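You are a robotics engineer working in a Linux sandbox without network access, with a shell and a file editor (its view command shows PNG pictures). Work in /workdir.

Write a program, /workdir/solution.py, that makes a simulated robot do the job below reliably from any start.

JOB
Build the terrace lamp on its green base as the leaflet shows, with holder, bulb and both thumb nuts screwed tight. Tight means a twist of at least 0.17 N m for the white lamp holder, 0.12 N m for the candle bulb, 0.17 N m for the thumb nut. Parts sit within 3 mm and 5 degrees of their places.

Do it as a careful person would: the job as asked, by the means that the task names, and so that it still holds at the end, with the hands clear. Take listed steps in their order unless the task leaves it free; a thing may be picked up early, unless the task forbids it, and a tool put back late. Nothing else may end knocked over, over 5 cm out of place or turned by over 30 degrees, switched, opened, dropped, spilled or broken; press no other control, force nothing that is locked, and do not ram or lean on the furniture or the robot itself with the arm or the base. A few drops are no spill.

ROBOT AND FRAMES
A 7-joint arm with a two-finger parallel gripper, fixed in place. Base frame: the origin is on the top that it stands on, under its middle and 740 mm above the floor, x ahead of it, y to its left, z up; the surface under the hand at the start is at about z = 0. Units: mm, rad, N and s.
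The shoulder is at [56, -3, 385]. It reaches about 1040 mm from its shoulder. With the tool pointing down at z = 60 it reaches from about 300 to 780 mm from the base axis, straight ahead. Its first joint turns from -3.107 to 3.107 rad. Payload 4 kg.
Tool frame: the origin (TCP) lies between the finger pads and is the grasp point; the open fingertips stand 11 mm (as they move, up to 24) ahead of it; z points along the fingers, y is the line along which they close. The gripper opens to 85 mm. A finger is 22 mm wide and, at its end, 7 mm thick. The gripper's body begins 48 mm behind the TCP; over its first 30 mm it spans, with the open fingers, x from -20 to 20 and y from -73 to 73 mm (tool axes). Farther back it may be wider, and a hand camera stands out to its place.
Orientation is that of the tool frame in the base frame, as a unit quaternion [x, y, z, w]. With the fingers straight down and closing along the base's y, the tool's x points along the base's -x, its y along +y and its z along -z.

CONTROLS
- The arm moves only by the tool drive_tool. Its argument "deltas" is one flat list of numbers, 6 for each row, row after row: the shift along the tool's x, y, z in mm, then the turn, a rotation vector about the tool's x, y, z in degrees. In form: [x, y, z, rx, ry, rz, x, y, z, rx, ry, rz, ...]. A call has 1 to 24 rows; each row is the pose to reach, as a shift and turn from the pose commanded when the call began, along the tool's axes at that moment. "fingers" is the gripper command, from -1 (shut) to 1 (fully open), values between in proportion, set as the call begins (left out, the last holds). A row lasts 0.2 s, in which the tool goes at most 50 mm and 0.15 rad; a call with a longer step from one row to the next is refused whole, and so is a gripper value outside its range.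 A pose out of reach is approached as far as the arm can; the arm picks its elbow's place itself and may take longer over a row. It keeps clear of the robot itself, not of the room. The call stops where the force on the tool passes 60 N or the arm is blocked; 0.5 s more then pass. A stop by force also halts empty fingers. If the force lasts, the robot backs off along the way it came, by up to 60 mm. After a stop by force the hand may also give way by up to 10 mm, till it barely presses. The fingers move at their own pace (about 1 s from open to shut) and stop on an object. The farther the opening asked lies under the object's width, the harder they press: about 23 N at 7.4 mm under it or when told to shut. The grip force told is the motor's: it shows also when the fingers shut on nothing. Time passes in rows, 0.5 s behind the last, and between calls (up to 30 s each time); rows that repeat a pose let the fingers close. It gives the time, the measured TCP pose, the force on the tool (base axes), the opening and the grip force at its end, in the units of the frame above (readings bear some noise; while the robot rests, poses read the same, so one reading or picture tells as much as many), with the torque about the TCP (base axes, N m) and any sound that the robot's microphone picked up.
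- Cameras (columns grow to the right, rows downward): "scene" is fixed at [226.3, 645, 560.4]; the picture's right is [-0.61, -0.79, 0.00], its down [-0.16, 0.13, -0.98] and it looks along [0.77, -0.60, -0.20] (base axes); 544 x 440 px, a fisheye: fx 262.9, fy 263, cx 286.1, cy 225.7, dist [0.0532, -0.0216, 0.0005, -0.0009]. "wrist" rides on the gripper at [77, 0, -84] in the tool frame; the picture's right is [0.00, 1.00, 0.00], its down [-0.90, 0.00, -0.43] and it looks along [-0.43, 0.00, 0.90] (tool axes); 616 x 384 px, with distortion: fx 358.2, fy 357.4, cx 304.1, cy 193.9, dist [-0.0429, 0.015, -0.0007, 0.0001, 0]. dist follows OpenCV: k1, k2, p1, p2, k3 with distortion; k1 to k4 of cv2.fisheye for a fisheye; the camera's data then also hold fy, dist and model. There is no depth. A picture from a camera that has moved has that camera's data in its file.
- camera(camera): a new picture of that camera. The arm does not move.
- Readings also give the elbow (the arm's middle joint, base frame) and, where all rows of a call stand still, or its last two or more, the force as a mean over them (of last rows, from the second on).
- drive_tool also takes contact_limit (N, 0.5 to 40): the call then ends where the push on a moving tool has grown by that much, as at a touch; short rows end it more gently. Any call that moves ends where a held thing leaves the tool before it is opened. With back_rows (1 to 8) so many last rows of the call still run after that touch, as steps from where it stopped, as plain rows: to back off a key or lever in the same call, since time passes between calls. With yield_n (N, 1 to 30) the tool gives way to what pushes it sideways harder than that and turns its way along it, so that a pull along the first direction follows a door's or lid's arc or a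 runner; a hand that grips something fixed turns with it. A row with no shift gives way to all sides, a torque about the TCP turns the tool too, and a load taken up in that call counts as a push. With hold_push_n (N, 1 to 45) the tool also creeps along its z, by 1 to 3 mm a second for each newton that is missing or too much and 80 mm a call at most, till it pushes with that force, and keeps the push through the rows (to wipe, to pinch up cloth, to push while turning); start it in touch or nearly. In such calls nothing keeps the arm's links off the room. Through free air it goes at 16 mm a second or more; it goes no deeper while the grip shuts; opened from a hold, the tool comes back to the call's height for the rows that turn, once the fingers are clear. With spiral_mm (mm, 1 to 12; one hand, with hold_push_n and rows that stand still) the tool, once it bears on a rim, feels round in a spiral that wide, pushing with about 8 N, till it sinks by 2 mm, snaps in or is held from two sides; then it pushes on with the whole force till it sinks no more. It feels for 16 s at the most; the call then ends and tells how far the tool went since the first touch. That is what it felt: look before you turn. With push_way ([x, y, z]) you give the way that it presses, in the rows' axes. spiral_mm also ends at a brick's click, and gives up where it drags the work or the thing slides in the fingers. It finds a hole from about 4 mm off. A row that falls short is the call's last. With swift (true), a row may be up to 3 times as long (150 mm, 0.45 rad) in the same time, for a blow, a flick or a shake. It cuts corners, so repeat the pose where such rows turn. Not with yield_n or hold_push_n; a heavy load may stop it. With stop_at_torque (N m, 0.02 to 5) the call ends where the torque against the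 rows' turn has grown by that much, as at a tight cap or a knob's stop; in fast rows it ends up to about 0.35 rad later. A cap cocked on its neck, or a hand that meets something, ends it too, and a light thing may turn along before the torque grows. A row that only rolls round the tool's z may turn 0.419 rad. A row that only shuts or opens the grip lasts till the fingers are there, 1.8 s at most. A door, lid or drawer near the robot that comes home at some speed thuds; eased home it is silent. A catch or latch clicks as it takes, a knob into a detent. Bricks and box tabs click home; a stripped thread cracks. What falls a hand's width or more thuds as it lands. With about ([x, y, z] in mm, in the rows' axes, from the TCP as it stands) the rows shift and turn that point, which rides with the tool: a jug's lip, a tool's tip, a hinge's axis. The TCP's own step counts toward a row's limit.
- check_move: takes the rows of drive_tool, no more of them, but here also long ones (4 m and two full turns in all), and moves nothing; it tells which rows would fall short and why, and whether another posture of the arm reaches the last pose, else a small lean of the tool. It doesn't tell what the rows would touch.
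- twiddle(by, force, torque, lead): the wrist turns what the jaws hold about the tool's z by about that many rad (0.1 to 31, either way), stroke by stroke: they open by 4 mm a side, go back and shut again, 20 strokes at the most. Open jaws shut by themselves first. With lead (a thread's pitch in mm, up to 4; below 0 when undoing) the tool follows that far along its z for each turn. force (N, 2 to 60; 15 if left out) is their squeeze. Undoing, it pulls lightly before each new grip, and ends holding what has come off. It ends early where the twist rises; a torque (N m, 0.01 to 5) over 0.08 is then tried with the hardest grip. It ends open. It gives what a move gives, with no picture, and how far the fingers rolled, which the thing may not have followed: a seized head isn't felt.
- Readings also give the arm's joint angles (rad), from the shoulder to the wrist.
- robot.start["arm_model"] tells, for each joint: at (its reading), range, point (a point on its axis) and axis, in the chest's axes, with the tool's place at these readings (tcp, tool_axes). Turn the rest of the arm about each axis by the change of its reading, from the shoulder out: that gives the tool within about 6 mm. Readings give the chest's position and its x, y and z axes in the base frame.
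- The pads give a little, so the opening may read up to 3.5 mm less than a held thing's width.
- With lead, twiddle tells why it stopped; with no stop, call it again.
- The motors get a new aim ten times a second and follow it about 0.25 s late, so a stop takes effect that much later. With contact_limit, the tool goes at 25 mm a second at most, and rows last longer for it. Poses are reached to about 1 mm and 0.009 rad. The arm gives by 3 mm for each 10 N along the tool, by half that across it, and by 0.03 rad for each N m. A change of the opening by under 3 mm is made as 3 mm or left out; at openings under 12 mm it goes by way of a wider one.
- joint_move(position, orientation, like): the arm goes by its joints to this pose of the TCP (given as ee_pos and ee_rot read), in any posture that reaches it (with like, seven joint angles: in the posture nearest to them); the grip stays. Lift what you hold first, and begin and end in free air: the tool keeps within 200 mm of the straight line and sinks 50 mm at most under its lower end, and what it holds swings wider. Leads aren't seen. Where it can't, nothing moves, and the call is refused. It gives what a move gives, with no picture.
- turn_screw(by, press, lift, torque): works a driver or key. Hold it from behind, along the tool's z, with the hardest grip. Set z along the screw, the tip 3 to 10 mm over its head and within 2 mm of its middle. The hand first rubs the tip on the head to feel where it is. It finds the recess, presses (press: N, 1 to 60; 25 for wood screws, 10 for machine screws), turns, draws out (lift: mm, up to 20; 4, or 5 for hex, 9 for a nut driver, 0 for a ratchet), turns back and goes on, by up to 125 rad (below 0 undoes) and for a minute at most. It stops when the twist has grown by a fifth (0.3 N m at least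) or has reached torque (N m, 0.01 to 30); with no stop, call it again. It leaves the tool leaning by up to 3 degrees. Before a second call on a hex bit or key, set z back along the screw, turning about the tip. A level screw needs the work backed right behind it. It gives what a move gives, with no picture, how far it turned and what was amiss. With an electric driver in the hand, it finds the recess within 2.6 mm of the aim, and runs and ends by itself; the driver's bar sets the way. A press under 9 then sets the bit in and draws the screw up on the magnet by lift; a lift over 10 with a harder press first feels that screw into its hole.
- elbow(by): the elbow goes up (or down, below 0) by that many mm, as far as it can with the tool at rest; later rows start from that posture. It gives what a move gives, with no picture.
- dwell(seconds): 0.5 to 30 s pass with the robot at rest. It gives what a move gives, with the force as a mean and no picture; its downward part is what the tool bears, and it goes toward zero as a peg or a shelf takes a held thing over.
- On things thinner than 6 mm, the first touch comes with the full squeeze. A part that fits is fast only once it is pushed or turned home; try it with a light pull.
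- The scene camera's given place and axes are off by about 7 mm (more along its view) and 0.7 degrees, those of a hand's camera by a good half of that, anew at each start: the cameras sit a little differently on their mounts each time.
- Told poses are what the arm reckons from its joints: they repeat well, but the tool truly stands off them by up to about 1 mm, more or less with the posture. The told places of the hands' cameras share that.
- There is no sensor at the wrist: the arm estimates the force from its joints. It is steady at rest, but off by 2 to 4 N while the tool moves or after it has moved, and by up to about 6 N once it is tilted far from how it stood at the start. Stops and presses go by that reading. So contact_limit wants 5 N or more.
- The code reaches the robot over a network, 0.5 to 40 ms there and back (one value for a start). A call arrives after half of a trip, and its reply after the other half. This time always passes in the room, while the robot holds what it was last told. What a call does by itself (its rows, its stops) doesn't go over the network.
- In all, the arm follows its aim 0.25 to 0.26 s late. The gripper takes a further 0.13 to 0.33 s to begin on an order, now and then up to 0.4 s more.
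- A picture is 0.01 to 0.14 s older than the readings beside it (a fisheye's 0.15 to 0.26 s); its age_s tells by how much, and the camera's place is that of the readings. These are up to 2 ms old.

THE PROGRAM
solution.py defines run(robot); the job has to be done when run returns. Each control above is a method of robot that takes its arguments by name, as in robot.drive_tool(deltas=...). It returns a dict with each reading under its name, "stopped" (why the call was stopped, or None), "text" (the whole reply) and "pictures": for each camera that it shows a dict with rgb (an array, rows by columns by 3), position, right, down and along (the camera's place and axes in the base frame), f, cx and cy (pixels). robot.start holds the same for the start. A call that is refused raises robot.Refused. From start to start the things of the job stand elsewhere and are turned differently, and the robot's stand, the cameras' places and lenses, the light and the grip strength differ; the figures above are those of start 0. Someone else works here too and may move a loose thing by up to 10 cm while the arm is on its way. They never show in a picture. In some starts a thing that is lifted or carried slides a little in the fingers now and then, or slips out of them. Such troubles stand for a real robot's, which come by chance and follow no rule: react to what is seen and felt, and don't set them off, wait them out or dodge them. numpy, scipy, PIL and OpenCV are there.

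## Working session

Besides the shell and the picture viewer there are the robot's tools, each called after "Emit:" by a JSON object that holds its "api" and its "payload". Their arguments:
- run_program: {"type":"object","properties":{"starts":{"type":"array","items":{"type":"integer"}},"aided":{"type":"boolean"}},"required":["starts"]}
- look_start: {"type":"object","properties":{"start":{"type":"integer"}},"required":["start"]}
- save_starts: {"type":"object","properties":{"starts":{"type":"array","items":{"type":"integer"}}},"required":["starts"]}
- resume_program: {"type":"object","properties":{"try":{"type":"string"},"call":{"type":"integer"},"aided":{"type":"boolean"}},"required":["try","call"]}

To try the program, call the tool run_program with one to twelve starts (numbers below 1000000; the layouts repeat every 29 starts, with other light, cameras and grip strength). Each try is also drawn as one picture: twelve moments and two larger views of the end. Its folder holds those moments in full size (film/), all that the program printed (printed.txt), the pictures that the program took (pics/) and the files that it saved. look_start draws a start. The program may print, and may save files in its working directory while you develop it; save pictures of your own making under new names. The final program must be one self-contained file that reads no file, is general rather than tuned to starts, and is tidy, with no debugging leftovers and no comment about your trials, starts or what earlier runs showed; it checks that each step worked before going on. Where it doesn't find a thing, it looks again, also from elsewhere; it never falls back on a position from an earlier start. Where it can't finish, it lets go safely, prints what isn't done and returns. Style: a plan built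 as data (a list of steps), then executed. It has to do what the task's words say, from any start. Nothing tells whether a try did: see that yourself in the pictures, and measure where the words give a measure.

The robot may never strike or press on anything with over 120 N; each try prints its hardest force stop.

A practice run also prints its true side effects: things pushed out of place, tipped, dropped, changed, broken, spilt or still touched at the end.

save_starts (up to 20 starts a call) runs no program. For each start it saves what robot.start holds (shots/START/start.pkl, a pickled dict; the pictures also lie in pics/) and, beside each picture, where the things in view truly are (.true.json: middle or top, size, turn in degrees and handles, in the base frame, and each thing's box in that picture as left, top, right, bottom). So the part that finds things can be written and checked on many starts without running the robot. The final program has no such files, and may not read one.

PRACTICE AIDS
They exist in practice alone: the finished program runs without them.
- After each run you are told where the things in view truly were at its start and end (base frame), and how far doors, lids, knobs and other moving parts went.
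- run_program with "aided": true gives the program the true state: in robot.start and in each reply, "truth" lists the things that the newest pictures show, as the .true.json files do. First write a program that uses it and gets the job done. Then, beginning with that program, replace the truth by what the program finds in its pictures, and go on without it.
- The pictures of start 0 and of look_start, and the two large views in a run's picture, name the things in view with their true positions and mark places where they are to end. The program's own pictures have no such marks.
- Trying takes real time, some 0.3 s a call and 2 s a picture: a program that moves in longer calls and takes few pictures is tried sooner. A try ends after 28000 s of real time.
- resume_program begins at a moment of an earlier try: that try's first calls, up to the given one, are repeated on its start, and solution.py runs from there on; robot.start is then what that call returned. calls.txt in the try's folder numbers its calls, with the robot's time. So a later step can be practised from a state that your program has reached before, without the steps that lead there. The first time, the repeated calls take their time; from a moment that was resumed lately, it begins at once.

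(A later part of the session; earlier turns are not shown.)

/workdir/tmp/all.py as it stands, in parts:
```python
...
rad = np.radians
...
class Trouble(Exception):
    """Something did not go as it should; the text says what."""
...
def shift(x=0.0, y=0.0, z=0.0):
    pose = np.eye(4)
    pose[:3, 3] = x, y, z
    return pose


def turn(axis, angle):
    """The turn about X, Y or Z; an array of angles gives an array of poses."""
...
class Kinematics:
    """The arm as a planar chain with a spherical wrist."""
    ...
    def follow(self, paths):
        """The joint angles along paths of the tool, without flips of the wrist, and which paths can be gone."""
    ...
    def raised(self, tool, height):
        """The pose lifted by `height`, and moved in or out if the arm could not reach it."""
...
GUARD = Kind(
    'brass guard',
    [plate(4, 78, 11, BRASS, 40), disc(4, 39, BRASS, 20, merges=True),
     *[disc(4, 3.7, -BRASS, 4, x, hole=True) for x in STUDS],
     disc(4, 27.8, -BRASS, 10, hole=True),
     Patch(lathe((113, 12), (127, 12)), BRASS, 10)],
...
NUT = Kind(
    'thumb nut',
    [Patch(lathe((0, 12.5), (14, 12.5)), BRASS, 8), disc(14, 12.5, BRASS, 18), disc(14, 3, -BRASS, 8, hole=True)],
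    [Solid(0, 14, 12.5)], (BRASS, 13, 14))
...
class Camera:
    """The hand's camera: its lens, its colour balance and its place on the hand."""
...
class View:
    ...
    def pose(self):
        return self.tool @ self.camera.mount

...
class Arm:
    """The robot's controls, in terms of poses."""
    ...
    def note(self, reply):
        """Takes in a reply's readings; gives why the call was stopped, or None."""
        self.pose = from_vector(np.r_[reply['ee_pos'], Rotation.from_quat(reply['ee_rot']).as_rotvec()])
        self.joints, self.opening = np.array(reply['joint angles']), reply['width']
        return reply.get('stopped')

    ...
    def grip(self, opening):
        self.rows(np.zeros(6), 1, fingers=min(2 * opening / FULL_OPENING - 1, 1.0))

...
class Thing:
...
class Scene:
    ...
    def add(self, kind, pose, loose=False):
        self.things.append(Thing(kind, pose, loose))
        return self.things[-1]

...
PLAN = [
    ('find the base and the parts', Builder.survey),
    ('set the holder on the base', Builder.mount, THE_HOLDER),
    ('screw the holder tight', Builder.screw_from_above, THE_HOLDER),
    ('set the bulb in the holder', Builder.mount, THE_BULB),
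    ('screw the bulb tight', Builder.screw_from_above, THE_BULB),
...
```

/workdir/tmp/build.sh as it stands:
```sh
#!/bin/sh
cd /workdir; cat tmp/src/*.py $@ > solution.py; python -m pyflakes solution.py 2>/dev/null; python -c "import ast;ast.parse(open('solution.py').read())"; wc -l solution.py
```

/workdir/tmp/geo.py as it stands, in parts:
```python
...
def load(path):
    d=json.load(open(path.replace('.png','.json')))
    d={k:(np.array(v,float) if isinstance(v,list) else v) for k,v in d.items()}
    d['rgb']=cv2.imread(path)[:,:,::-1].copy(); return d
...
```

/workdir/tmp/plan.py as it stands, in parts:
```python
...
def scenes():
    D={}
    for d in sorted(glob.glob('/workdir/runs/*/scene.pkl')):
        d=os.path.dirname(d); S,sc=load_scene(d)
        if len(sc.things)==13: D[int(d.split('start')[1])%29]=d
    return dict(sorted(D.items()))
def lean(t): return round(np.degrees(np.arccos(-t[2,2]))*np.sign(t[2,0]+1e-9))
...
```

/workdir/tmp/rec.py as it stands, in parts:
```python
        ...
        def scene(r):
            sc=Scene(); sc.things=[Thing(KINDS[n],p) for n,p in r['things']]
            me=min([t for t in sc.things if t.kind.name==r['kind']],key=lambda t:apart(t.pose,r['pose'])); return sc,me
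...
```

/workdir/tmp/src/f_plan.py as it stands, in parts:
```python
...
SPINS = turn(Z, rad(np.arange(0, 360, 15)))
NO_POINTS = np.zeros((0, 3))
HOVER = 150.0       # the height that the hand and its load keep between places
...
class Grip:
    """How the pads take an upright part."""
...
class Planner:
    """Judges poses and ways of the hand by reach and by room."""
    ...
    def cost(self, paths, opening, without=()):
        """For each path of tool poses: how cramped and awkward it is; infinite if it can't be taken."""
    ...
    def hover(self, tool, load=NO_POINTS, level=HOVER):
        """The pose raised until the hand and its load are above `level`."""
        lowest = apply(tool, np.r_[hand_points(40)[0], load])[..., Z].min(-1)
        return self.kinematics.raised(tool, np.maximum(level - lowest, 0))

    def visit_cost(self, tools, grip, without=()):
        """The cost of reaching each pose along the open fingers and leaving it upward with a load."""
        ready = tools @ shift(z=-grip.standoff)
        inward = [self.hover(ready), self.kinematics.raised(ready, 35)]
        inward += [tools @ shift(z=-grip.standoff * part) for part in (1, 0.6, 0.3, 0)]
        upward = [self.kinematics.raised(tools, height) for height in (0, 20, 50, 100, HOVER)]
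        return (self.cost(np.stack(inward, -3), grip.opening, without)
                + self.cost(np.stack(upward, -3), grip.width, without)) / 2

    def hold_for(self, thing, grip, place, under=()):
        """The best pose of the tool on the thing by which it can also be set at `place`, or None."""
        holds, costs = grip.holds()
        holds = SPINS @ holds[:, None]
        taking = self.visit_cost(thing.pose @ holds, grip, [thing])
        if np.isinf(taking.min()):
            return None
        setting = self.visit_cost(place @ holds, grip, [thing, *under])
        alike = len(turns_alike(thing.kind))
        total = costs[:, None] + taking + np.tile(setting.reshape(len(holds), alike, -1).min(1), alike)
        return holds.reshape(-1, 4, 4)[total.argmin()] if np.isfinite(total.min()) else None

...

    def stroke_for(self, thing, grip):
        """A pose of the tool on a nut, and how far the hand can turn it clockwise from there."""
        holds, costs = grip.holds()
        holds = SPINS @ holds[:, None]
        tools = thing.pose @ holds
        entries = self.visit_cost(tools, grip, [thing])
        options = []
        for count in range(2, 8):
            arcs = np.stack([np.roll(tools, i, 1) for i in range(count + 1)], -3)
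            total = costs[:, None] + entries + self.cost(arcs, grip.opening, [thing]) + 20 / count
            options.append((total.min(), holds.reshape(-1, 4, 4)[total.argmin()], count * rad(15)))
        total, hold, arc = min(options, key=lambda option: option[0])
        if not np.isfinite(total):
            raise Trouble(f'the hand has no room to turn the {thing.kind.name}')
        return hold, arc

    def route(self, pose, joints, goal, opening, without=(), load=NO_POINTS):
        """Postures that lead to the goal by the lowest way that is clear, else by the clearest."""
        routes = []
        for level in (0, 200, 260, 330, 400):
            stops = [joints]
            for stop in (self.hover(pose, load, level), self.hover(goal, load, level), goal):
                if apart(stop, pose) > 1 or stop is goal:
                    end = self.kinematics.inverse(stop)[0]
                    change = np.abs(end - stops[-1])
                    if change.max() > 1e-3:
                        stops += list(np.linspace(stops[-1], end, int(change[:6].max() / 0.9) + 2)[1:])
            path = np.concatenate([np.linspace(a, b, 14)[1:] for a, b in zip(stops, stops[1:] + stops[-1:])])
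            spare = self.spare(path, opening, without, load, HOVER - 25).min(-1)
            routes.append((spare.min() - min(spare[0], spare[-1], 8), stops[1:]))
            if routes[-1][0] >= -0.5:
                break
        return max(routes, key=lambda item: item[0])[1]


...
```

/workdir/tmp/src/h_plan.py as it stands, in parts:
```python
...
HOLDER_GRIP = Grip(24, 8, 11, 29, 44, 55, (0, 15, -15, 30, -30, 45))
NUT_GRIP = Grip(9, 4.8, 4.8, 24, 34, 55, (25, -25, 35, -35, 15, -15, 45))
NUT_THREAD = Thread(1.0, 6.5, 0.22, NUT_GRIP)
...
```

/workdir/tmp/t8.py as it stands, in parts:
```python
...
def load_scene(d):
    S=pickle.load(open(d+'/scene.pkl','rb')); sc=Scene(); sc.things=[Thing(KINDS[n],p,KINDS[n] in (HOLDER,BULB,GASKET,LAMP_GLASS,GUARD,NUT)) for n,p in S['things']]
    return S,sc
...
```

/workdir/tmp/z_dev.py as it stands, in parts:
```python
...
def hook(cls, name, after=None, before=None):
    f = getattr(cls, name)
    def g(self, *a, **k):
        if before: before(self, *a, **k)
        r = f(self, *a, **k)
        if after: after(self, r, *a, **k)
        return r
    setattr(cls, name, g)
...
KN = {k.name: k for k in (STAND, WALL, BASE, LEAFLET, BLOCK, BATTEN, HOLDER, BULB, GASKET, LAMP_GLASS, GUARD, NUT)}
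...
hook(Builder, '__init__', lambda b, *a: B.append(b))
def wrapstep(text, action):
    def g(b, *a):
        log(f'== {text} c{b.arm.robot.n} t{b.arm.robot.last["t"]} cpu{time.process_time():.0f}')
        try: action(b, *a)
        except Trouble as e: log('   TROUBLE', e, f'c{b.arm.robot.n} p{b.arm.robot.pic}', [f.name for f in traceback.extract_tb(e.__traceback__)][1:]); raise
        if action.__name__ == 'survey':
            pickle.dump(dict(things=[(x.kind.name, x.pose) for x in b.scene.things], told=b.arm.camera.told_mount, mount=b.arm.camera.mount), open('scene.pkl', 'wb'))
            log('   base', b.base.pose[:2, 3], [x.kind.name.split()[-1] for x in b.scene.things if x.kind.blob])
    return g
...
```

```bash
cd /workdir/tmp; python - <<'E'
p='src/f_plan.py'; s=open(p).read()
a=s.index("    def stroke_for"); b=s.index("    def route")
s=s[:a]+'''    def stroke_for(self, thing, grip):
        """A pose of the tool on a nut, and how far the hand can turn it clockwise from there."""
        holds, costs = grip.holds()
        holds = turn(Z, np.arange(72) * NOTCH) @ holds[:, None]
        tools = thing.pose @ holds
        staying = self.cost(tools[..., None, :, :], grip.opening, [thing])
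        entering = np.full(staying.shape, np.inf)
        entering[np.isfinite(staying)] = self.entry_cost(tools[np.isfinite(staying)], grip, [thing])
        options = []
        for count in (4, 5, 6, 8, 10, 12, 15, 18):
            arcs, cramped = ([np.roll(values, i, 1) for i in range(count + 1)] for values in (tools, staying))
            total = costs[:, None] + entering + np.max(cramped, 0) + 60 / count
            total[~self.kinematics.follow(np.stack(arcs, -3))[1]] = np.inf
            options.append((total.min(), holds.reshape(-1, 4, 4)[total.argmin()], count * NOTCH))
        total, hold, arc = min(options, key=lambda option: option[0])
        if not np.isfinite(total):
            raise Trouble(f'the hand has no room to turn the {thing.kind.name}')
        return hold, arc

'''+s[b:]
a=s.index("    def visit_cost"); b=s.index("    def hold_for")
s=s[:a]+'''    def entry_cost(self, tools, grip, without=()):
        """The cost of reaching each pose from above and then along the open fingers."""
        ready = tools @ shift(z=-grip.standoff)
        inward = [self.hover(ready), self.kinematics.raised(ready, 35)]
        inward += [tools @ shift(z=-grip.standoff * part) for part in (1, 0.6, 0.3, 0)]
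        return self.cost(np.stack(inward, -3), grip.opening, without)

    def visit_cost(self, tools, grip, without=()):
        """The cost of reaching each pose and leaving it upward with a load."""
        upward = [self.kinematics.raised(tools, height) for height in (0, 20, 50, 100, HOVER)]
        return (self.entry_cost(tools, grip, without) + self.cost(np.stack(upward, -3), grip.width, without)) / 2

'''+s[b:]
s=s.replace("NO_POINTS = np","NOTCH = rad(5)\nNO_POINTS = np")
open(p,'w').write(s)
p='src/h_plan.py'; s=open(p).read()
s=s.replace("NUT_GRIP = Grip(9, 4.8, 4.8, 24, 34, 55, (25, -25, 35, -35, 15, -15, 45))","NUT_GRIP = Grip(9, 4.8, 4.8, 24, 33, 55, (25, 20, 35, -20, -25, -35, 15, -15, 45, 52))")
open(p,'w').write(s)
E
python plan.py
cat > nut3.py <<'E'
from plan import *
D=scenes()
S,sc=load_scene(D[4]); P=Planner(kin,sc); base=sc.things[1]; sc.things=sc.things[:2]
for k in (GUARD,): sc.add(k,np.eye(4))
nut=sc.add(NUT,np.eye(4))
for r in (390,405,420,560):
  out=[]
  for yaw in (0,15,30,45,60,90):
    base.pose=shift(56+r*np.cos(-.5),r*np.sin(-.5)-3)@turn(Z,-.5+rad(yaw)); sc.things[2].pose=base.pose@shift(z=46)
    nut.pose=base.pose@shift(-66 if r<500 else 66,0,50)
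    m=np.isfinite(P.visit_cost(nut.pose@shift(z=6.5)@SPINS@NUT_GRIP.holds()[0][:,None],NUT_GRIP,[nut])).sum(1)
    try: h,arc=P.stroke_for(nut,NUT_GRIP); out.append(f'{np.degrees(arc):.0f}@{lean(h)} {"".join(map(str,m.clip(0,9)))}')
    except Trouble: out.append(f'NOARC {"".join(map(str,m.clip(0,9)))}')
  print(r,out)
E
python nut3.py
```

```text
0 hol 0/0.0 | bul 57/0.2 | gas 40/1.0 | gla 0/0.1 | gua 0/0.3 | nut -20/0.0 arc90@35 | nut -20/0.0 arc90@-25 8
1 hol 0/0.1 | bul 56/0.7 | gas 40/1.0 | gla 0/0.2 | gua 0/0.4 | nut -20/0.0 arc75@-20 | nut -20/0.0 arc90@35 7
2 hol 30/0.1 | bul RELAY h47@1 56/0.6 | gas -30/0.7 | gla -15/0.1 | gua 0/0.4 | nut -20/0.1 arc75@25 | nut -20/0.0 arc90@-25 9
3 hol 0/0.0 | bul 56/0.6 | gas -30/0.5 | gla 0/0.0 | gua 15/0.3 | nut -20/0.0 arc90@35 | nut 20/0.1 arc90@-25 7
4 hol 0/0.0 | bul 56/0.8 | gas -30/0.6 | gla 0/0.1 | gua 15/0.3 | nut -20/0.1 arc90@-25 | nut 25/0.3 arc75@20 7
5 hol 0/0.1 | bul RELAY h47@-29 -36/0.5 | gas -30/0.6 | gla 0/0.3 | gua 0/0.3 | nut -20/0.0 arc90@35 | nut 25/0.0 arc60@-15 9
6 hol 0/0.4 | bul 46/0.7 | gas -30/0.6 | gla 0/0.1 | gua 30/0.0 | nut -20/0.0 arc90@35 | nut -20/0.1 arc75@-20 8
7 hol 0/0.0 | bul RELAY h8@-31 46/0.6 | gas -30/0.7 | gla -15/0.2 | gua -15/0.2 | nut -20/0.1 arc90@-25 | nut -20/0.0 arc75@20 9
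8 hol 0/0.0 | bul 47/0.8 | gas -30/0.5 | gla 0/0.1 | gua 0/0.3 | nut -20/0.0 arc60@-15 | nut 25/0.1 arc90@35 7
9 hol 0/0.5 | bul RELAY h47@2 57/0.5 | gas -30/0.6 | gla 0/0.0 | gua 15/0.1 | nut 20/0.2 arc90@25 | nut -20/0.0 arc90@-25 9
10 hol 0/0.0 | bul RELAY h8@-17 27/0.6 | gas -30/0.4 | gla 0/0.0 | gua 15/0.3 | nut -20/0.0 arc90@-25 | nut -20/0.0 arc90@25 10
11 hol 0/0.0 | bul 27/0.6 | gas 40/1.0 | gla 0/0.0 | gua 0/0.3 | nut -20/0.5 arc75@-20 | nut -20/0.0 arc75@25 8
390 ['NOARC 0000000022', '20@-35 0010110111', '40@-35 1122221233', '60@-20 4333443454', '75@-35 4445555566', '90@25 7575775579']
405 ['20@52 0000000022', '25@-35 0011111112', '40@25 3132332333', '60@-25 4334444455', '75@-35 5455655566', '90@25 7575775598']
420 ['20@52 0000001022', '30@20 2121223222', '60@20 3323334343', '60@20 4434545555', '90@-35 6555655566', '90@25 7575775598']
560 ['60@-15 0000004500', '60@-15 1101104500', '75@-20 2212214511', '75@-20 3424325522', '90@-25 5535535533', '90@25 7565765565']
```

```bash
cd /workdir; tmp/build.sh tmp/z_dev.py
```

```text
1386 solution.py
```

Emit:
{"api": "run_program", "payload": {"starts": [12,13,14,15], "aided": true}}

```text
start 12: the program ran to its end; ended at 93 s after 42 calls; force stops 0; side effects: none; picture: runs/037_start12/film.png
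truly, at the start (base frame, mm): red gasket middle [254.0, -651.0, 15.0], turned 45.0 degrees; lamp glass middle [-10.0, -441.0, 56.0], turned 73.0 degrees; brass guard middle [54.0, -294.0, 64.0], turned 31.0 degrees; white lamp holder middle [337.0, -786.0, 16.0], turned 105.0 degrees; candle bulb middle [287.0, -722.0, 18.0], turned 153.0 degrees; thumb nut middle [333.0, -495.0, 7.0], turned 19.0 degrees; thumb nut middle [205.0, -359.0, 7.0], turned 12.0 degrees
truly, at the end (base frame, mm): lamp glass middle [-10.0, -441.0, 56.0], turned 73.0 degrees; white lamp holder middle [327.0, -858.0, 16.0], turned 105.0 degrees; candle bulb middle [287.0, -722.0, 18.0], turned 153.0 degrees; thumb nut middle [333.0, -495.0, 7.0], turned 19.0 degrees; thumb nut middle [205.0, -359.0, 7.0], turned 12.0 degrees; leaflet middle [35.0, -743.0, 133.0], turned 136.0 degrees
Could not set the holder on the base: the white lamp holder is not where it was.

start 13: the program ran to its end; ended at 516 s after 212 calls; force stops 0; side effects: none; picture: runs/037_start13/film.png
truly, at the start (base frame, mm): red gasket middle [640.0, -230.0, 15.0], turned 90.0 degrees; lamp glass middle [479.0, 19.0, 56.0], turned -83.0 degrees; brass guard middle [149.0, -305.0, 64.0], turned 106.0 degrees; white lamp holder middle [361.0, -31.0, 16.0], turned -79.0 degrees; candle bulb middle [747.0, -251.0, 18.0], turned -6.0 degrees; thumb nut middle [505.0, -268.0, 7.0], turned -108.0 degrees; thumb nut middle [335.0, -285.0, 7.0], turned -5.0 degrees
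truly, at the end (base frame, mm): red gasket middle [457.0, -176.0, 47.0], turned -32.0 degrees; lamp glass middle [479.0, 19.0, 56.0], turned -83.0 degrees; brass guard middle [149.0, -305.0, 64.0], turned 106.0 degrees; white lamp holder middle [460.0, -170.0, 52.0], turned -95.0 degrees; candle bulb middle [460.0, -170.0, 92.0], turned 11.0 degrees; thumb nut middle [505.0, -268.0, 7.0], turned -108.0 degrees; thumb nut middle [335.0, -285.0, 7.0], turned -5.0 degrees; leaflet middle [449.0, -438.0, 133.0], turned -175.0 degrees
Could not lay the gasket round the collar: the red gasket is not seen in its place.

start 14: the program ran to its end; ended at 281 s after 114 calls; force stops 0; side effects: none; picture: runs/037_start14/film.png
truly, at the start (base frame, mm): red gasket middle [360.0, 130.0, 15.0], turned -90.0 degrees; lamp glass middle [758.0, -4.0, 56.0], turned -156.0 degrees; brass guard middle [869.0, 48.0, 64.0], turned -97.0 degrees; white lamp holder middle [333.0, -29.0, 16.0], turned 7.0 degrees; candle bulb middle [432.0, 182.0, 18.0], turned -146.0 degrees; thumb nut middle [473.0, -116.0, 7.0], turned 107.0 degrees; thumb nut middle [525.0, -88.0, 7.0], turned -29.0 degrees; leaflet middle [457.0, 361.0, 133.0], turned -6.0 degrees
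truly, at the end (base frame, mm): red gasket middle [360.0, 130.0, 15.0], turned -90.0 degrees; lamp glass middle [758.0, -4.0, 56.0], turned -156.0 degrees; brass guard middle [869.0, 48.0, 64.0], turned -97.0 degrees; white lamp holder middle [540.0, 70.0, 52.0], turned 31.0 degrees; candle bulb middle [335.0, -104.0, 18.0], turned 150.0 degrees; thumb nut middle [473.0, -116.0, 7.0], turned 107.0 degrees; thumb nut middle [525.0, -88.0, 7.0], turned -29.0 degrees
Could not set the bulb in the holder: the candle bulb is not where it was.

start 15: the program ran to its end; ended at 411 s after 146 calls; force stops 0; side effects: none; picture: runs/037_start15/film.png
truly, at the start (base frame, mm): red gasket middle [360.0, 230.0, 15.0], turned -90.0 degrees; lamp glass middle [704.0, 204.0, 56.0], turned 97.0 degrees; brass guard middle [843.0, 147.0, 64.0], turned -101.0 degrees; white lamp holder middle [521.0, -1.0, 16.0], turned 39.0 degrees; candle bulb middle [327.0, 78.0, 18.0], turned 37.0 degrees; thumb nut middle [414.0, 60.0, 7.0], turned -66.0 degrees; thumb nut middle [615.0, 68.0, 7.0], turned -21.0 degrees; leaflet middle [530.0, 444.0, 133.0], turned -7.0 degrees
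truly, at the end (base frame, mm): red gasket middle [360.0, 230.0, 15.0], turned -90.0 degrees; lamp glass middle [704.0, 204.0, 56.0], turned 97.0 degrees; brass guard middle [843.0, 147.0, 64.0], turned -101.0 degrees; white lamp holder middle [540.0, 170.0, 52.0], turned 65.0 degrees; candle bulb middle [540.0, 170.0, 92.0], turned -136.0 degrees; thumb nut middle [414.0, 60.0, 7.0], turned -66.0 degrees; thumb nut middle [615.0, 68.0, 7.0], turned -21.0 degrees; leaflet middle [530.0, 444.0, 133.0], turned -7.0 degrees
Could not lay the gasket round the collar: the red gasket is not where it was.
```

```bash
cd /workdir/runs; for s in 13 14 15; do echo "#### $s"; cut -c1-230 037_start$s/log.txt; done
```

```text
#### 13
== find the base and the parts c0 t0.0 cpu0
   base [ 459.9 -170.1] ['base', 'guard', 'block', 'batten', 'gasket', 'holder', 'nut', 'nut', 'bulb', 'glass']
== set the holder on the base c35 t64.3 cpu28
  reach white lamp holder [360.4 -30.1  39.7] lean 0 q [-0.1  0.8  0.   2.3  0.  -0.   0.1] c35
   reached err [-0.4  0.4 -0.5] tilt 0
   load p14 c47 w29.2 [ 0.  -0.2 -0. ] [ 0.3 -0.  -0.1] [0.66] at [  98.8 -139.8    0.7] 0.4 base [-0.1  0.2  0. ] err [0.1 0.4 0.6] tilt 0
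   load p15 c52 w29.2 [-0.  -0.1 -0. ] [ 0.2 -0.   0. ] [0.54] at [ -0.1   0.6 150. ] 0.2 base [-0.1 -0.   0. ] err [ 0.1 -0.7  0.9] tilt 1
   load p16 c55 w29.2 [-0.  -0.2 -0. ] [ 0.3 -0.  -0. ] [0.62] at [ 0.8  0.2 80. ] 0.3 base [-0.4 -0.1  0. ] err [-0.4 -0.3  0.8] tilt 0
   load p17 c58 w29.2 [-0.  -0.1 -0. ] [ 0.3 -0.  -0. ] [0.62] at [ 0.1 -0.2 54. ] 0.1 base [-0.3 -0.1  0.1] err [0.1 0.2 0.9] tilt 1
   [60] drive_tool stop: stopped in row 20: the force on the tool changed by as much as was ask   [-2.1, -0.5, 0.9] 
   load p18 c62 w29.2 [-0.  -0.1 -0. ] [-0.1 -0.  -0.2] [0.64] at [-0.   0.1 41.8] 0.1 base [-0.7 -0.2  0. ] err [ 0.6 -0.1  1.7] tilt 0
   inspect p19 [-0.1  0.1  1.1 -0.  -0.2] 0.94 1.0 [([460.0, -170.0, 56.0], 0)]
== screw the holder tight c67 t126.7 cpu29
  reach white lamp holder [ 460.1 -169.9   81. ] lean 0 q [-0.4  0.8  0.   1.9  0.   0.4 -0.1] c67
   reached err [ 0.4 -0.2  0.9] tilt 0
   [78] twiddle stop: the twist at the wrist rose to the torque asked for   [-0.1, -0.3, 1.5] 2.094
   inspect p22 [ 0.1  0.   1.4 -0.2  0.2] 0.93 1.0 [([460.0, -170.0, 52.0], 0)]
== set the bulb in the holder c83 t230.5 cpu29
  reach candle bulb [ 747.6 -251.8   31.7] lean -14 q [-0.3  1.4  0.   0.7  0.2  1.   2. ] c83
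   reached err [-0.3 -0.7  0. ] tilt 102
   load p25 c96 w34.3 [-0.   0.1 -0.1] [ 0.  -0.2 -0.1] [0.55] at [-272.4   42.9   26.3] 101.4 base [ 0.  0. -0.] err [ 0.2 -0.4  0.4] tilt 101
   load p26 c101 w34.3 [-0.   0.1 -0. ] [ 0.  -0.1 -0.1] [0.41] at [-193.2 -272.3  181. ] 101.6 base [ 0.3  0.4 -0. ] err [ 0.2 -0.2  0.9] tilt 102
   [103] drive_tool stop: stopped in row 22: the force on the tool changed by as much as was ask   [-1.6, -0.2, 2.9] 
  reach candle bulb [670.6  49.4  28. ] lean 46 q [-0.2  1.5  0.   0.6 -0.7  1.5  2.3] c108
   reached err [-1.   0.7  0.5] tilt 101
   load p30 c123 w34.3 [-0. -0.  0.] [ 0.3 -0.  -0.4] [0.73] at [-195.  -274.2   27.4] 101.3 base [ 0.  0. -0.] err [-0.4  0.7  1.5] tilt 101
   load p31 c131 w34.3 [-0.  -0.1  0. ] [ 0.  -0.2 -0.1] [0.5] at [  1.1   0.9 150.3] 0.2 base [ 0.1 -0.  -0. ] err [-0.1 -0.1  0.6] tilt 0
   load p32 c134 w34.3 [ 0. -0. -0.] [ 0.  -0.2 -0.2] [0.52] at [  0.3  -0.1 100.2] 0.0 base [ 0.1 -0.1  0. ] err [-0.5  0.1  0.5] tilt 0
   load p33 c137 w34.3 [-0.  -0.1  0. ] [ 0.  -0.1 -0.1] [0.51] at [-0.5  0.4 73.2] 0.1 base [ 0.4 -0.3  0. ] err [ 0.  -0.1  0.5] tilt 0
   [139] drive_tool stop: stopped in row 22: the force on the tool changed by as much as was ask   [0.8, 1.5, 3.2] 
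   load p34 c141 w34.3 [-0.  -0.1  0. ] [-0.  -0.1 -0.1] [0.52] at [ 0.7  0.1 58.2] 0.1 base [-0.4 -0.2 -0.1] err [-0.3  0.   0.5] tilt 0
   inspect p35 [-0.1  0.1  0.5  0.1  0.1] 0.4 1.0 [([460.0, -170.0, 100.0], 0)]
   inspect p36 [-0.4  0.4  0.2  0.2  0.3] 0.7 1.0 [([460.0, -170.0, 100.0], 0)]
== screw the bulb tight c151 t329.3 cpu32
  reach candle bulb [ 459.8 -169.7  112.5] lean 0 q [-0.4  0.7  0.   1.9  0.   0.5 -0.1] c151
   reached err [ 0.2 -0.   0.4] tilt 0
   [162] twiddle stop: the twist at the wrist rose to the torque asked for   [-1.2, -0.1, 2.0] 2.077
   inspect p39 [ 0.6  0.5  0.4  0.3 -0.4] 0.65 1.0 [([460.0, -170.0, 92.0], 0)]
== lay the gasket round the collar c167 t436.0 cpu32
  reach red gasket [ 613.2 -226.8   37.3] lean -30 q [-0.1  1.1  0.   1.4  0.8  0.7  1. ] c167
   reached err [ 0.8 -2.5 -0.5] tilt 0
   load p42 c181 w5.1 [ 0.1  0.6 -0. ] [-1.2  0.  -0.4] [0.57] at [-181.    63.2   12.6] 0.7 base [ 0.4  0.3 -0. ] err [-0.4 -0.6 -0.6] tilt 4
   load p43 c188 w5.1 [ 0.1  0.4 -0.1] [-0.9  0.1 -0.5] [0.45] at [  0.7   1.2 150.5] 0.4 base [ 0.  -0.2 -0. ] err [ 0.2 -0.  -0.6] tilt 4
   load p44 c191 w5.1 [ 0.   0.2 -0. ] [-0.7  0.  -0.6] [0.38] at [ -0.6  -0.1 140.4] 0.2 base [ 0.3 -0.1  0. ] err [ 0.3  0.1 -0.7] tilt 4
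   load p45 c195 w5.1 [ 0.1  0.4 -0. ] [-1.1  0.  -0.4] [0.36] at [  0.4   0.2 122.6] 0.2 base [ 0.  -0.2  0. ] err [ 0.5 -0.1 -0.5] tilt 4
   inspect p46 [-0.   0.  -0.4  0.   0. ] -0.07 0.73 [([457.0, -176.0, 47.0], 16)]
   inspect p47 [ 0.  -0.   0.3  0.   0. ] -0.14 0.68 [([457.0, -176.0, 47.0], 16)]
   inspect p48 [ 0.  -0.  -0.1  0.   0. ] 0.02 0.68 [([457.0, -176.0, 47.0], 16)]
   inspect p49 [-0.1  0.1 -0.2  0.  -0. ] 0.23 0.68 [([457.0, -176.0, 47.0], 16)]
   inspect p50 [-0.   0.   0.2  0.   0. ] -0.07 0.66 [([457.0, -176.0, 47.0], 16)]
   TROUBLE the red gasket is not seen in its place c212 p50 ['mount', 'inspect']
#### 14
== find the base and the parts c0 t0.0 cpu0
   base [539.9  69.7] ['base', 'guard', 'block', 'batten', 'gasket', 'holder', 'nut', 'nut', 'bulb', 'glass']
== set the holder on the base c34 t63.9 cpu24
  reach white lamp holder [332.3 -29.1  39.7] lean 0 q [-0.1  0.9  0.   2.4  0.  -0.1  0.1] c34
   reached err [ 0.   0.5 -0.5] tilt 0
   load p14 c46 w29.6 [-0.  -0.1  0. ] [ 0.1  0.  -0.3] [0.56] at [-206.4  -98.     0.6] 0.3 base [ 0. -0.  0.] err [ 0.5 -0.3  0.3] tilt 0
   load p15 c51 w29.6 [-0.  -0.1  0. ] [ 0.   0.  -0.3] [0.57] at [ -0.4   0.2 149.7] 0.0 base [0.2 0.3 0. ] err [-0.3  0.2  0.3] tilt 0
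   load p16 c54 w29.6 [-0.  -0.2  0. ] [ 0.   0.  -0.3] [0.61] at [-0.2 -0.1 80. ] 0.1 base [ 0.4  0.4 -0. ] err [ 0.1 -0.1  0.6] tilt 0
   load p17 c57 w29.6 [-0.  -0.2  0. ] [-0.  -0.  -0.3] [0.64] at [ 0.2 -0.1 54.2] 0.1 base [ 0.3  0.5 -0. ] err [0.4 0.  0.8] tilt 0
   [59] drive_tool stop: stopped in row 20: the force on the tool changed by as much as was ask   [0.3, 0.6, 0.6] 
   load p18 c61 w29.6 [-0.  -0.1  0. ] [ 0.2 -0.  -0.3] [0.65] at [-0.1  0.2 41.6] 0.0 base [ 0.3  0.2 -0. ] err [0.1 0.1 1.3] tilt 0
   inspect p19 [ 0.2  0.2  1.  -0.1  0.2] 1.0 1.0 [([540.0, 70.0, 56.0], 0)]
== screw the holder tight c66 t124.5 cpu25
  reach white lamp holder [540.   70.   80.8] lean 0 q [0.1 0.9 0.  1.7 0.  0.6 0.1] c66
   reached err [ 0.2 -0.   0.7] tilt 0
   [77] twiddle stop: the twist at the wrist rose to the torque asked for   [1.2, -1.5, -0.9] 2.513
   inspect p22 [ 0.1 -0.1  1.8  0.2 -0. ] 0.99 1.0 [([540.0, 70.0, 52.0], 0)]
== set the bulb in the holder c82 t227.6 cpu25
  reach candle bulb [430.2 182.1  31.7] lean -14 q [0.5 1.  0.  1.7 0.  0.7 0.1] c82
   reached err [-0.2 -0.6  0. ] tilt 102
   load p25 c94 w34.7 [ 0.  -0.1  0.1] [ 0.2  0.1 -0.1] [0.61] at [-73.6 134.4  26.8] 101.6 base [ 0.1 -0.4  0. ] err [-0.3 -0.4  0.5] tilt 102
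   load p26 c99 w34.7 [ 0. -0.  0.] [0.  0.1 0. ] [0.51] at [-165.  -159.2  180.5] 101.4 base [ 0. -0.  0.] err [-0.1 -0.7  0.4] tilt 101
  reach candle bulb [ 321.9 -116.4   25.3] lean 57 q [-1.4  1.4  0.   2.3  1.6 -0.9  0.6] c106
   TROUBLE the candle bulb is not where it was c114 p28 ['mount', 'take', 'take', 'lift', 'g', 'reach', 'watch']
#### 15
== find the base and the parts c0 t0.0 cpu0
   base [539.7 170.3] ['base', 'guard', 'block', 'batten', 'gasket', 'holder', 'nut', 'nut', 'bulb', 'glass']
== set the holder on the base c34 t63.8 cpu23
  reach white lamp holder [520.2  -1.5  39.7] lean 0 q [-0.   0.9  0.   1.8  0.   0.4  0. ] c34
   reached err [-1.   0.2 -0.5] tilt 0
   load p14 c46 w29.6 [-0.  -0.1 -0. ] [ 0.3 -0.   0.1] [0.58] at [ 19.5 171.1   0.5] 0.4 base [-0.  -0.6 -0. ] err [-0.9  0.7  0.1] tilt 0
   load p15 c51 w29.6 [-0.  -0.2  0. ] [0.3 0.  0.1] [0.56] at [  0.8  -0.5 150.5] 0.1 base [-0.2 -0.2  0. ] err [-0.9  0.9  0.1] tilt 0
   load p16 c54 w29.6 [-0.  -0.2 -0. ] [ 0.4 -0.   0.1] [0.57] at [ 0.2 -0.4 79.5] 0.1 base [-0.6  0.1 -0. ] err [0.  0.6 0.2] tilt 0
   load p17 c57 w29.6 [-0.  -0.2  0. ] [ 0.4 -0.   0.1] [0.63] at [-0.2 -0.4 54.9] 0.1 base [-0.6 -0.1 -0. ] err [-0.5  0.7  0.5] tilt 0
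   [59] drive_tool stop: stopped in row 18: the force on the tool changed by as much as was ask   [-3.7, 0.1, 0.2] 
   load p18 c61 w29.1 [-0.  -0.1  0. ] [ 0.4 -0.   0. ] [0.65] at [ 0.4 -0.  41.4] 0.2 base [-0.7 -0.1 -0. ] err [-0.   0.4  1. ] tilt 0
   inspect p19 [-0.2 -0.1  1.   0.  -0.2] 0.99 1.0 [([540.0, 170.0, 56.0], 0)]
== screw the holder tight c66 t122.0 cpu24
  reach white lamp holder [540.1 170.4  80.8] lean 0 q [ 0.3  0.9  0.   1.6 -0.   0.6 -0.1] c66
   reached err [-0.2  0.3  0.6] tilt 0
   [77] twiddle stop: the twist at the wrist rose to the torque asked for   [-1.2, -0.3, -2.2] 2.496
   inspect p22 [-0.1  0.   1.9 -0.2  0.1] 0.98 1.0 [([540.0, 170.0, 52.0], 0)]
== set the bulb in the holder c82 t225.8 cpu24
  reach candle bulb [338.6  71.6  29.2] lean -37 q [-0.   1.1  0.   1.8 -0.3  0.9 -0.1] c82
   reached err [-1.   0.5  0. ] tilt 102
   load p25 c96 w34.8 [ 0.  -1.1  0. ] [ 0.4  0.1 -2.1] [0.78] at [249.8  75.2  28.1] 102.5 base [0. 0. 0.] err [-0.1  0.7  1.1] tilt 102
   load p26 c105 w34.8 [ 0.  -0.7  0.1] [ 0.5 -0.  -1.3] [0.73] at [ -0.   -1.5 149.7] 0.7 base [-0.1  0.1 -0. ] err [-0.2  0.2 -0.2] tilt 1
   load p27 c108 w34.8 [ 0.  -0.9  0. ] [ 0.4  0.1 -1.5] [0.73] at [ -0.3   0.8 100.6] 0.3 base [-0.1  0.  -0. ] err [ 0.2 -0.4 -0.3] tilt 0
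   load p28 c111 w34.8 [ 0.  -0.8  0. ] [ 0.4  0.1 -1.3] [0.64] at [ 0.2 -0.4 72.6] 0.2 base [-0.3  0.  -0. ] err [-0.3  0.8 -0.3] tilt 0
   load p29 c115 w34.8 [ 0.  -0.2  0. ] [0.7 0.  0.3] [0.48] at [-1.4 -1.7 57.5] 1.1 base [-0.1  0.2 -0. ] err [ 0.7  1.2 -0.4] tilt 0
   inspect p30 [ 0.3  0.4  0.6  0.3 -0.3] 0.8 1.0 [([540.0, 170.0, 100.0], 0)]
== screw the bulb tight c120 t280.8 cpu25
  reach candle bulb [540.  170.2 112.2] lean 0 q [ 0.3  0.8  0.   1.6 -0.   0.7 -0.1] c120
   reached err [-0.2  0.5  0.1] tilt 0
   [135] twiddle stop: the twist at the wrist rose to the torque asked for   [-2.3, 0.3, -1.5] 2.496
   inspect p33 [-0.1  0.8  0.3  0.5 -0.1] 0.91 1.0 [([540.0, 170.0, 92.0], 0)]
== lay the gasket round the collar c140 t396.6 cpu26
  reach red gasket [329.3 242.1  37.3] lean -30 q [1.  1.  0.  1.7 0.4 0.9 0.3] c140
   TROUBLE the red gasket is not where it was c146 p34 ['mount', 'take', 'lift', 'g', 'reach', 'watch']
```

```bash
cd /workdir/runs; ls 015_start0; grep -l -i "gasket\|ring" 0[012]*/printed.txt | tr '\n' ' '; for f in $(grep -l -i "gasket" 0[01]*/printed.txt | head -8); do echo "## $f"; cut -c1-170 $f | grep -i -B1 -A1 gasket | head -12; done
```

```text
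calls.txt
film
film.png
pics
printed.txt
solution.py
004_start0/printed.txt 005_start0/printed.txt 019_start0/printed.txt 020_start0/printed.txt 021_start0/printed.txt 022_start0/printed.txt 023_start0/printed.txt 024_start0/printed.txt ## 004_start0/printed.txt
[{'name': 'red gasket', 'centre': [690.0, -280.0, 15.0], 'size': [58.0, 58.0, 5.0], 'yaw': 90.0, 'tilt': 0, 'foot_top_z': [12.0, 17.0]}, {'name': 'lamp glass', 'centre': 
t: 1.5
## 005_start0/printed.txt
[{'name': 'red gasket', 'centre': [690.0, -280.0, 15.0], 'size': [58.0, 58.0, 5.0], 'yaw': 90.0, 'tilt': 0, 'foot_top_z': [12.0, 17.0]}, {'name': 'lamp glass', 'centre': 
t: 2.3
--
[ 494.70395409 -401.28544468  135.42473722] [ 452.6 -329.3  136.6] [-0.386, 0.794, 0.019, 1.855, 1.021, 0.597, 0.939]
{'stopped': None, 'text': 'taken', 'taken': '', 'truth': [{'name': 'red gasket', 'centre': [690.0, -280.0, 15.0], 'size': [58.0, 58.0, 5.0], 'yaw': 90.0, 'tilt': 0, 'foot
```

```bash
cd /workdir/tmp; python rec.py 037_start13 "'gasket' in kind" 3 "(150,110)"
```

```text
(no output)
```

View /workdir/tmp/a.png

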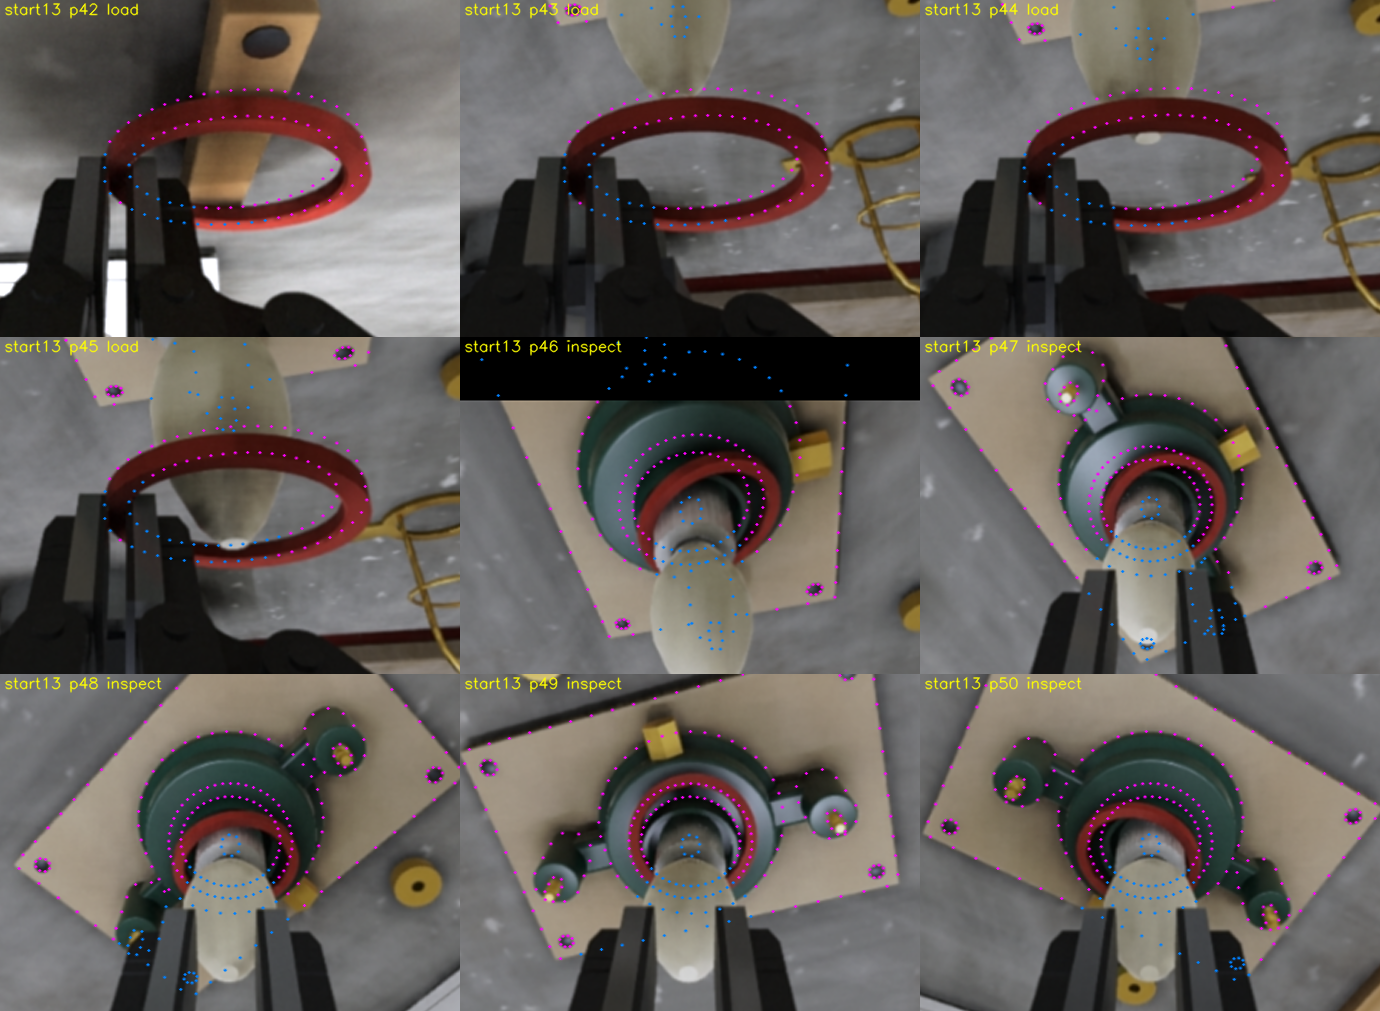

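```bash
cd /workdir/tmp; python - <<'E'
s=open('z_dev.py').read()
s=s.replace('''        try: action(b, *a)
''','''        save_state(b, text)
        try: action(b, *a)
''')
s=s.replace('''def wrapstep(''','''PN = {n: v for n, v in globals().items() if isinstance(v, Part)}
def save_state(b, text):
    if b.base is None or b.load: return
    c = b.arm.camera; T = b.scene.things
    pickle.dump(dict(text=text, things=[(t.kind.name, t.pose, t.loose, t.lost) for t in T], camera=dict(vars(c)), kin=dict(vars(b.kinematics)), front=b.front, surveyed=b.surveyed_base,
                     mounted={n: T.index(b.mounted[p]) for n, p in PN.items() if p in b.mounted}), open(f'state_{b.arm.robot.n}.pkl', 'wb'))
def restore(S):
    def arm_init(a, robot):
        a.robot = robot; a.kinematics = Kinematics.__new__(Kinematics); vars(a.kinematics).update(S['kin'])
        a.camera = Camera.__new__(Camera); vars(a.camera).update(S['camera']); a.note(robot.dwell(seconds=0.5))
    def after(b, *a):
        T = b.scene.things; T[:] = [Thing(KN[n], *r) for n, *r in S['things']]
        b.base, b.front, b.surveyed_base = T[1], S['front'], S['surveyed']; b.mounted = {PN[n]: T[i] for n, i in S['mounted'].items()}
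        pickle.dump(dict(things=[(x.kind.name, x.pose) for x in T], told=b.arm.camera.told_mount, mount=b.arm.camera.mount), open('scene.pkl', 'wb'))
    Arm.__init__ = arm_init; hook(Builder, '__init__', after)
    del PLAN[:[t for t, *_ in PLAN].index(S['text'])]
def wrapstep(''')
open('z_dev.py','w').write(s)
E
cat > resume.sh <<'E'
#!/bin/sh
# resume.sh RUN CALL [extra files]
cd /workdir; r=$1; c=$2; shift; shift
python - <<F > tmp/z_state.py
import base64; print("import base64; restore(pickle.loads(base64.b64decode(%r)))" % base64.b64encode(open('runs/$r/state_$c.pkl','rb').read()))
F
tmp/build.sh tmp/z_dev.py tmp/z_state.py $@
E
chmod +x resume.sh; ./build.sh tmp/z_dev.py; sed -n 165,170p ../runs/037_start13/calls.txt | cut -c1-150
```

```text
1403 solution.py
165 435.3 s dwell
166 435.3 s camera
167 436.0 s drive_tool
168 439.6 s joint_move
169 449.9 s joint_move
170 450.9 s joint_move
```

Emit:
{"api": "run_program", "payload": {"starts": [13,16], "aided": true}}

```text
start 13: the program ran to its end; ended at 516 s after 213 calls; force stops 0; side effects: none; picture: runs/038_start13/film.png
truly, at the start (base frame, mm): red gasket middle [640.0, -230.0, 15.0], turned 90.0 degrees; lamp glass middle [479.0, 19.0, 56.0], turned -83.0 degrees; brass guard middle [149.0, -305.0, 64.0], turned 106.0 degrees; white lamp holder middle [361.0, -31.0, 16.0], turned -79.0 degrees; candle bulb middle [747.0, -251.0, 18.0], turned -6.0 degrees; thumb nut middle [505.0, -268.0, 7.0], turned -108.0 degrees; thumb nut middle [335.0, -285.0, 7.0], turned -5.0 degrees
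truly, at the end (base frame, mm): red gasket middle [459.0, -175.0, 46.0], turned -18.0 degrees; lamp glass middle [479.0, 19.0, 56.0], turned -83.0 degrees; brass guard middle [149.0, -305.0, 64.0], turned 106.0 degrees; white lamp holder middle [460.0, -170.0, 52.0], turned -100.0 degrees; candle bulb middle [460.0, -170.0, 92.0], turned 23.0 degrees; thumb nut middle [505.0, -268.0, 7.0], turned -108.0 degrees; thumb nut middle [335.0, -285.0, 7.0], turned -5.0 degrees; leaflet middle [449.0, -438.0, 133.0], turned -175.0 degrees
Could not lay the gasket round the collar: the red gasket is not seen in its place.

start 16: the program ran to its end; ended at 1160 s after 715 calls; force stops 0; side effects: none; picture: runs/038_start16/film.png
truly, at the start (base frame, mm): red gasket middle [540.0, -330.0, 15.0], turned 90.0 degrees; lamp glass middle [362.0, -37.0, 56.0], turned 14.0 degrees; brass guard middle [96.0, -376.0, 64.0], turned 91.0 degrees; white lamp holder middle [646.0, -329.0, 16.0], turned -128.0 degrees; candle bulb middle [487.0, -241.0, 18.0], turned 10.0 degrees; thumb nut middle [339.0, -429.0, 7.0], turned -110.0 degrees; thumb nut middle [440.0, -161.0, 7.0], turned 145.0 degrees
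truly, at the end (base frame, mm): red gasket middle [360.0, -270.0, 39.0], turned 142.0 degrees; lamp glass middle [360.0, -270.0, 97.0], turned -30.0 degrees; brass guard middle [360.0, -269.0, 110.0], turned 180.0 degrees; white lamp holder middle [360.0, -270.0, 52.0], turned -137.0 degrees; candle bulb middle [360.0, -270.0, 92.0], turned 10.0 degrees; thumb nut middle [426.0, -270.0, 57.0], turned -122.0 degrees; thumb nut middle [294.0, -270.0, 57.0], turned 7.0 degrees; leaflet middle [318.0, -579.0, 133.0], turned 178.0 degrees
The lamp is built.
```

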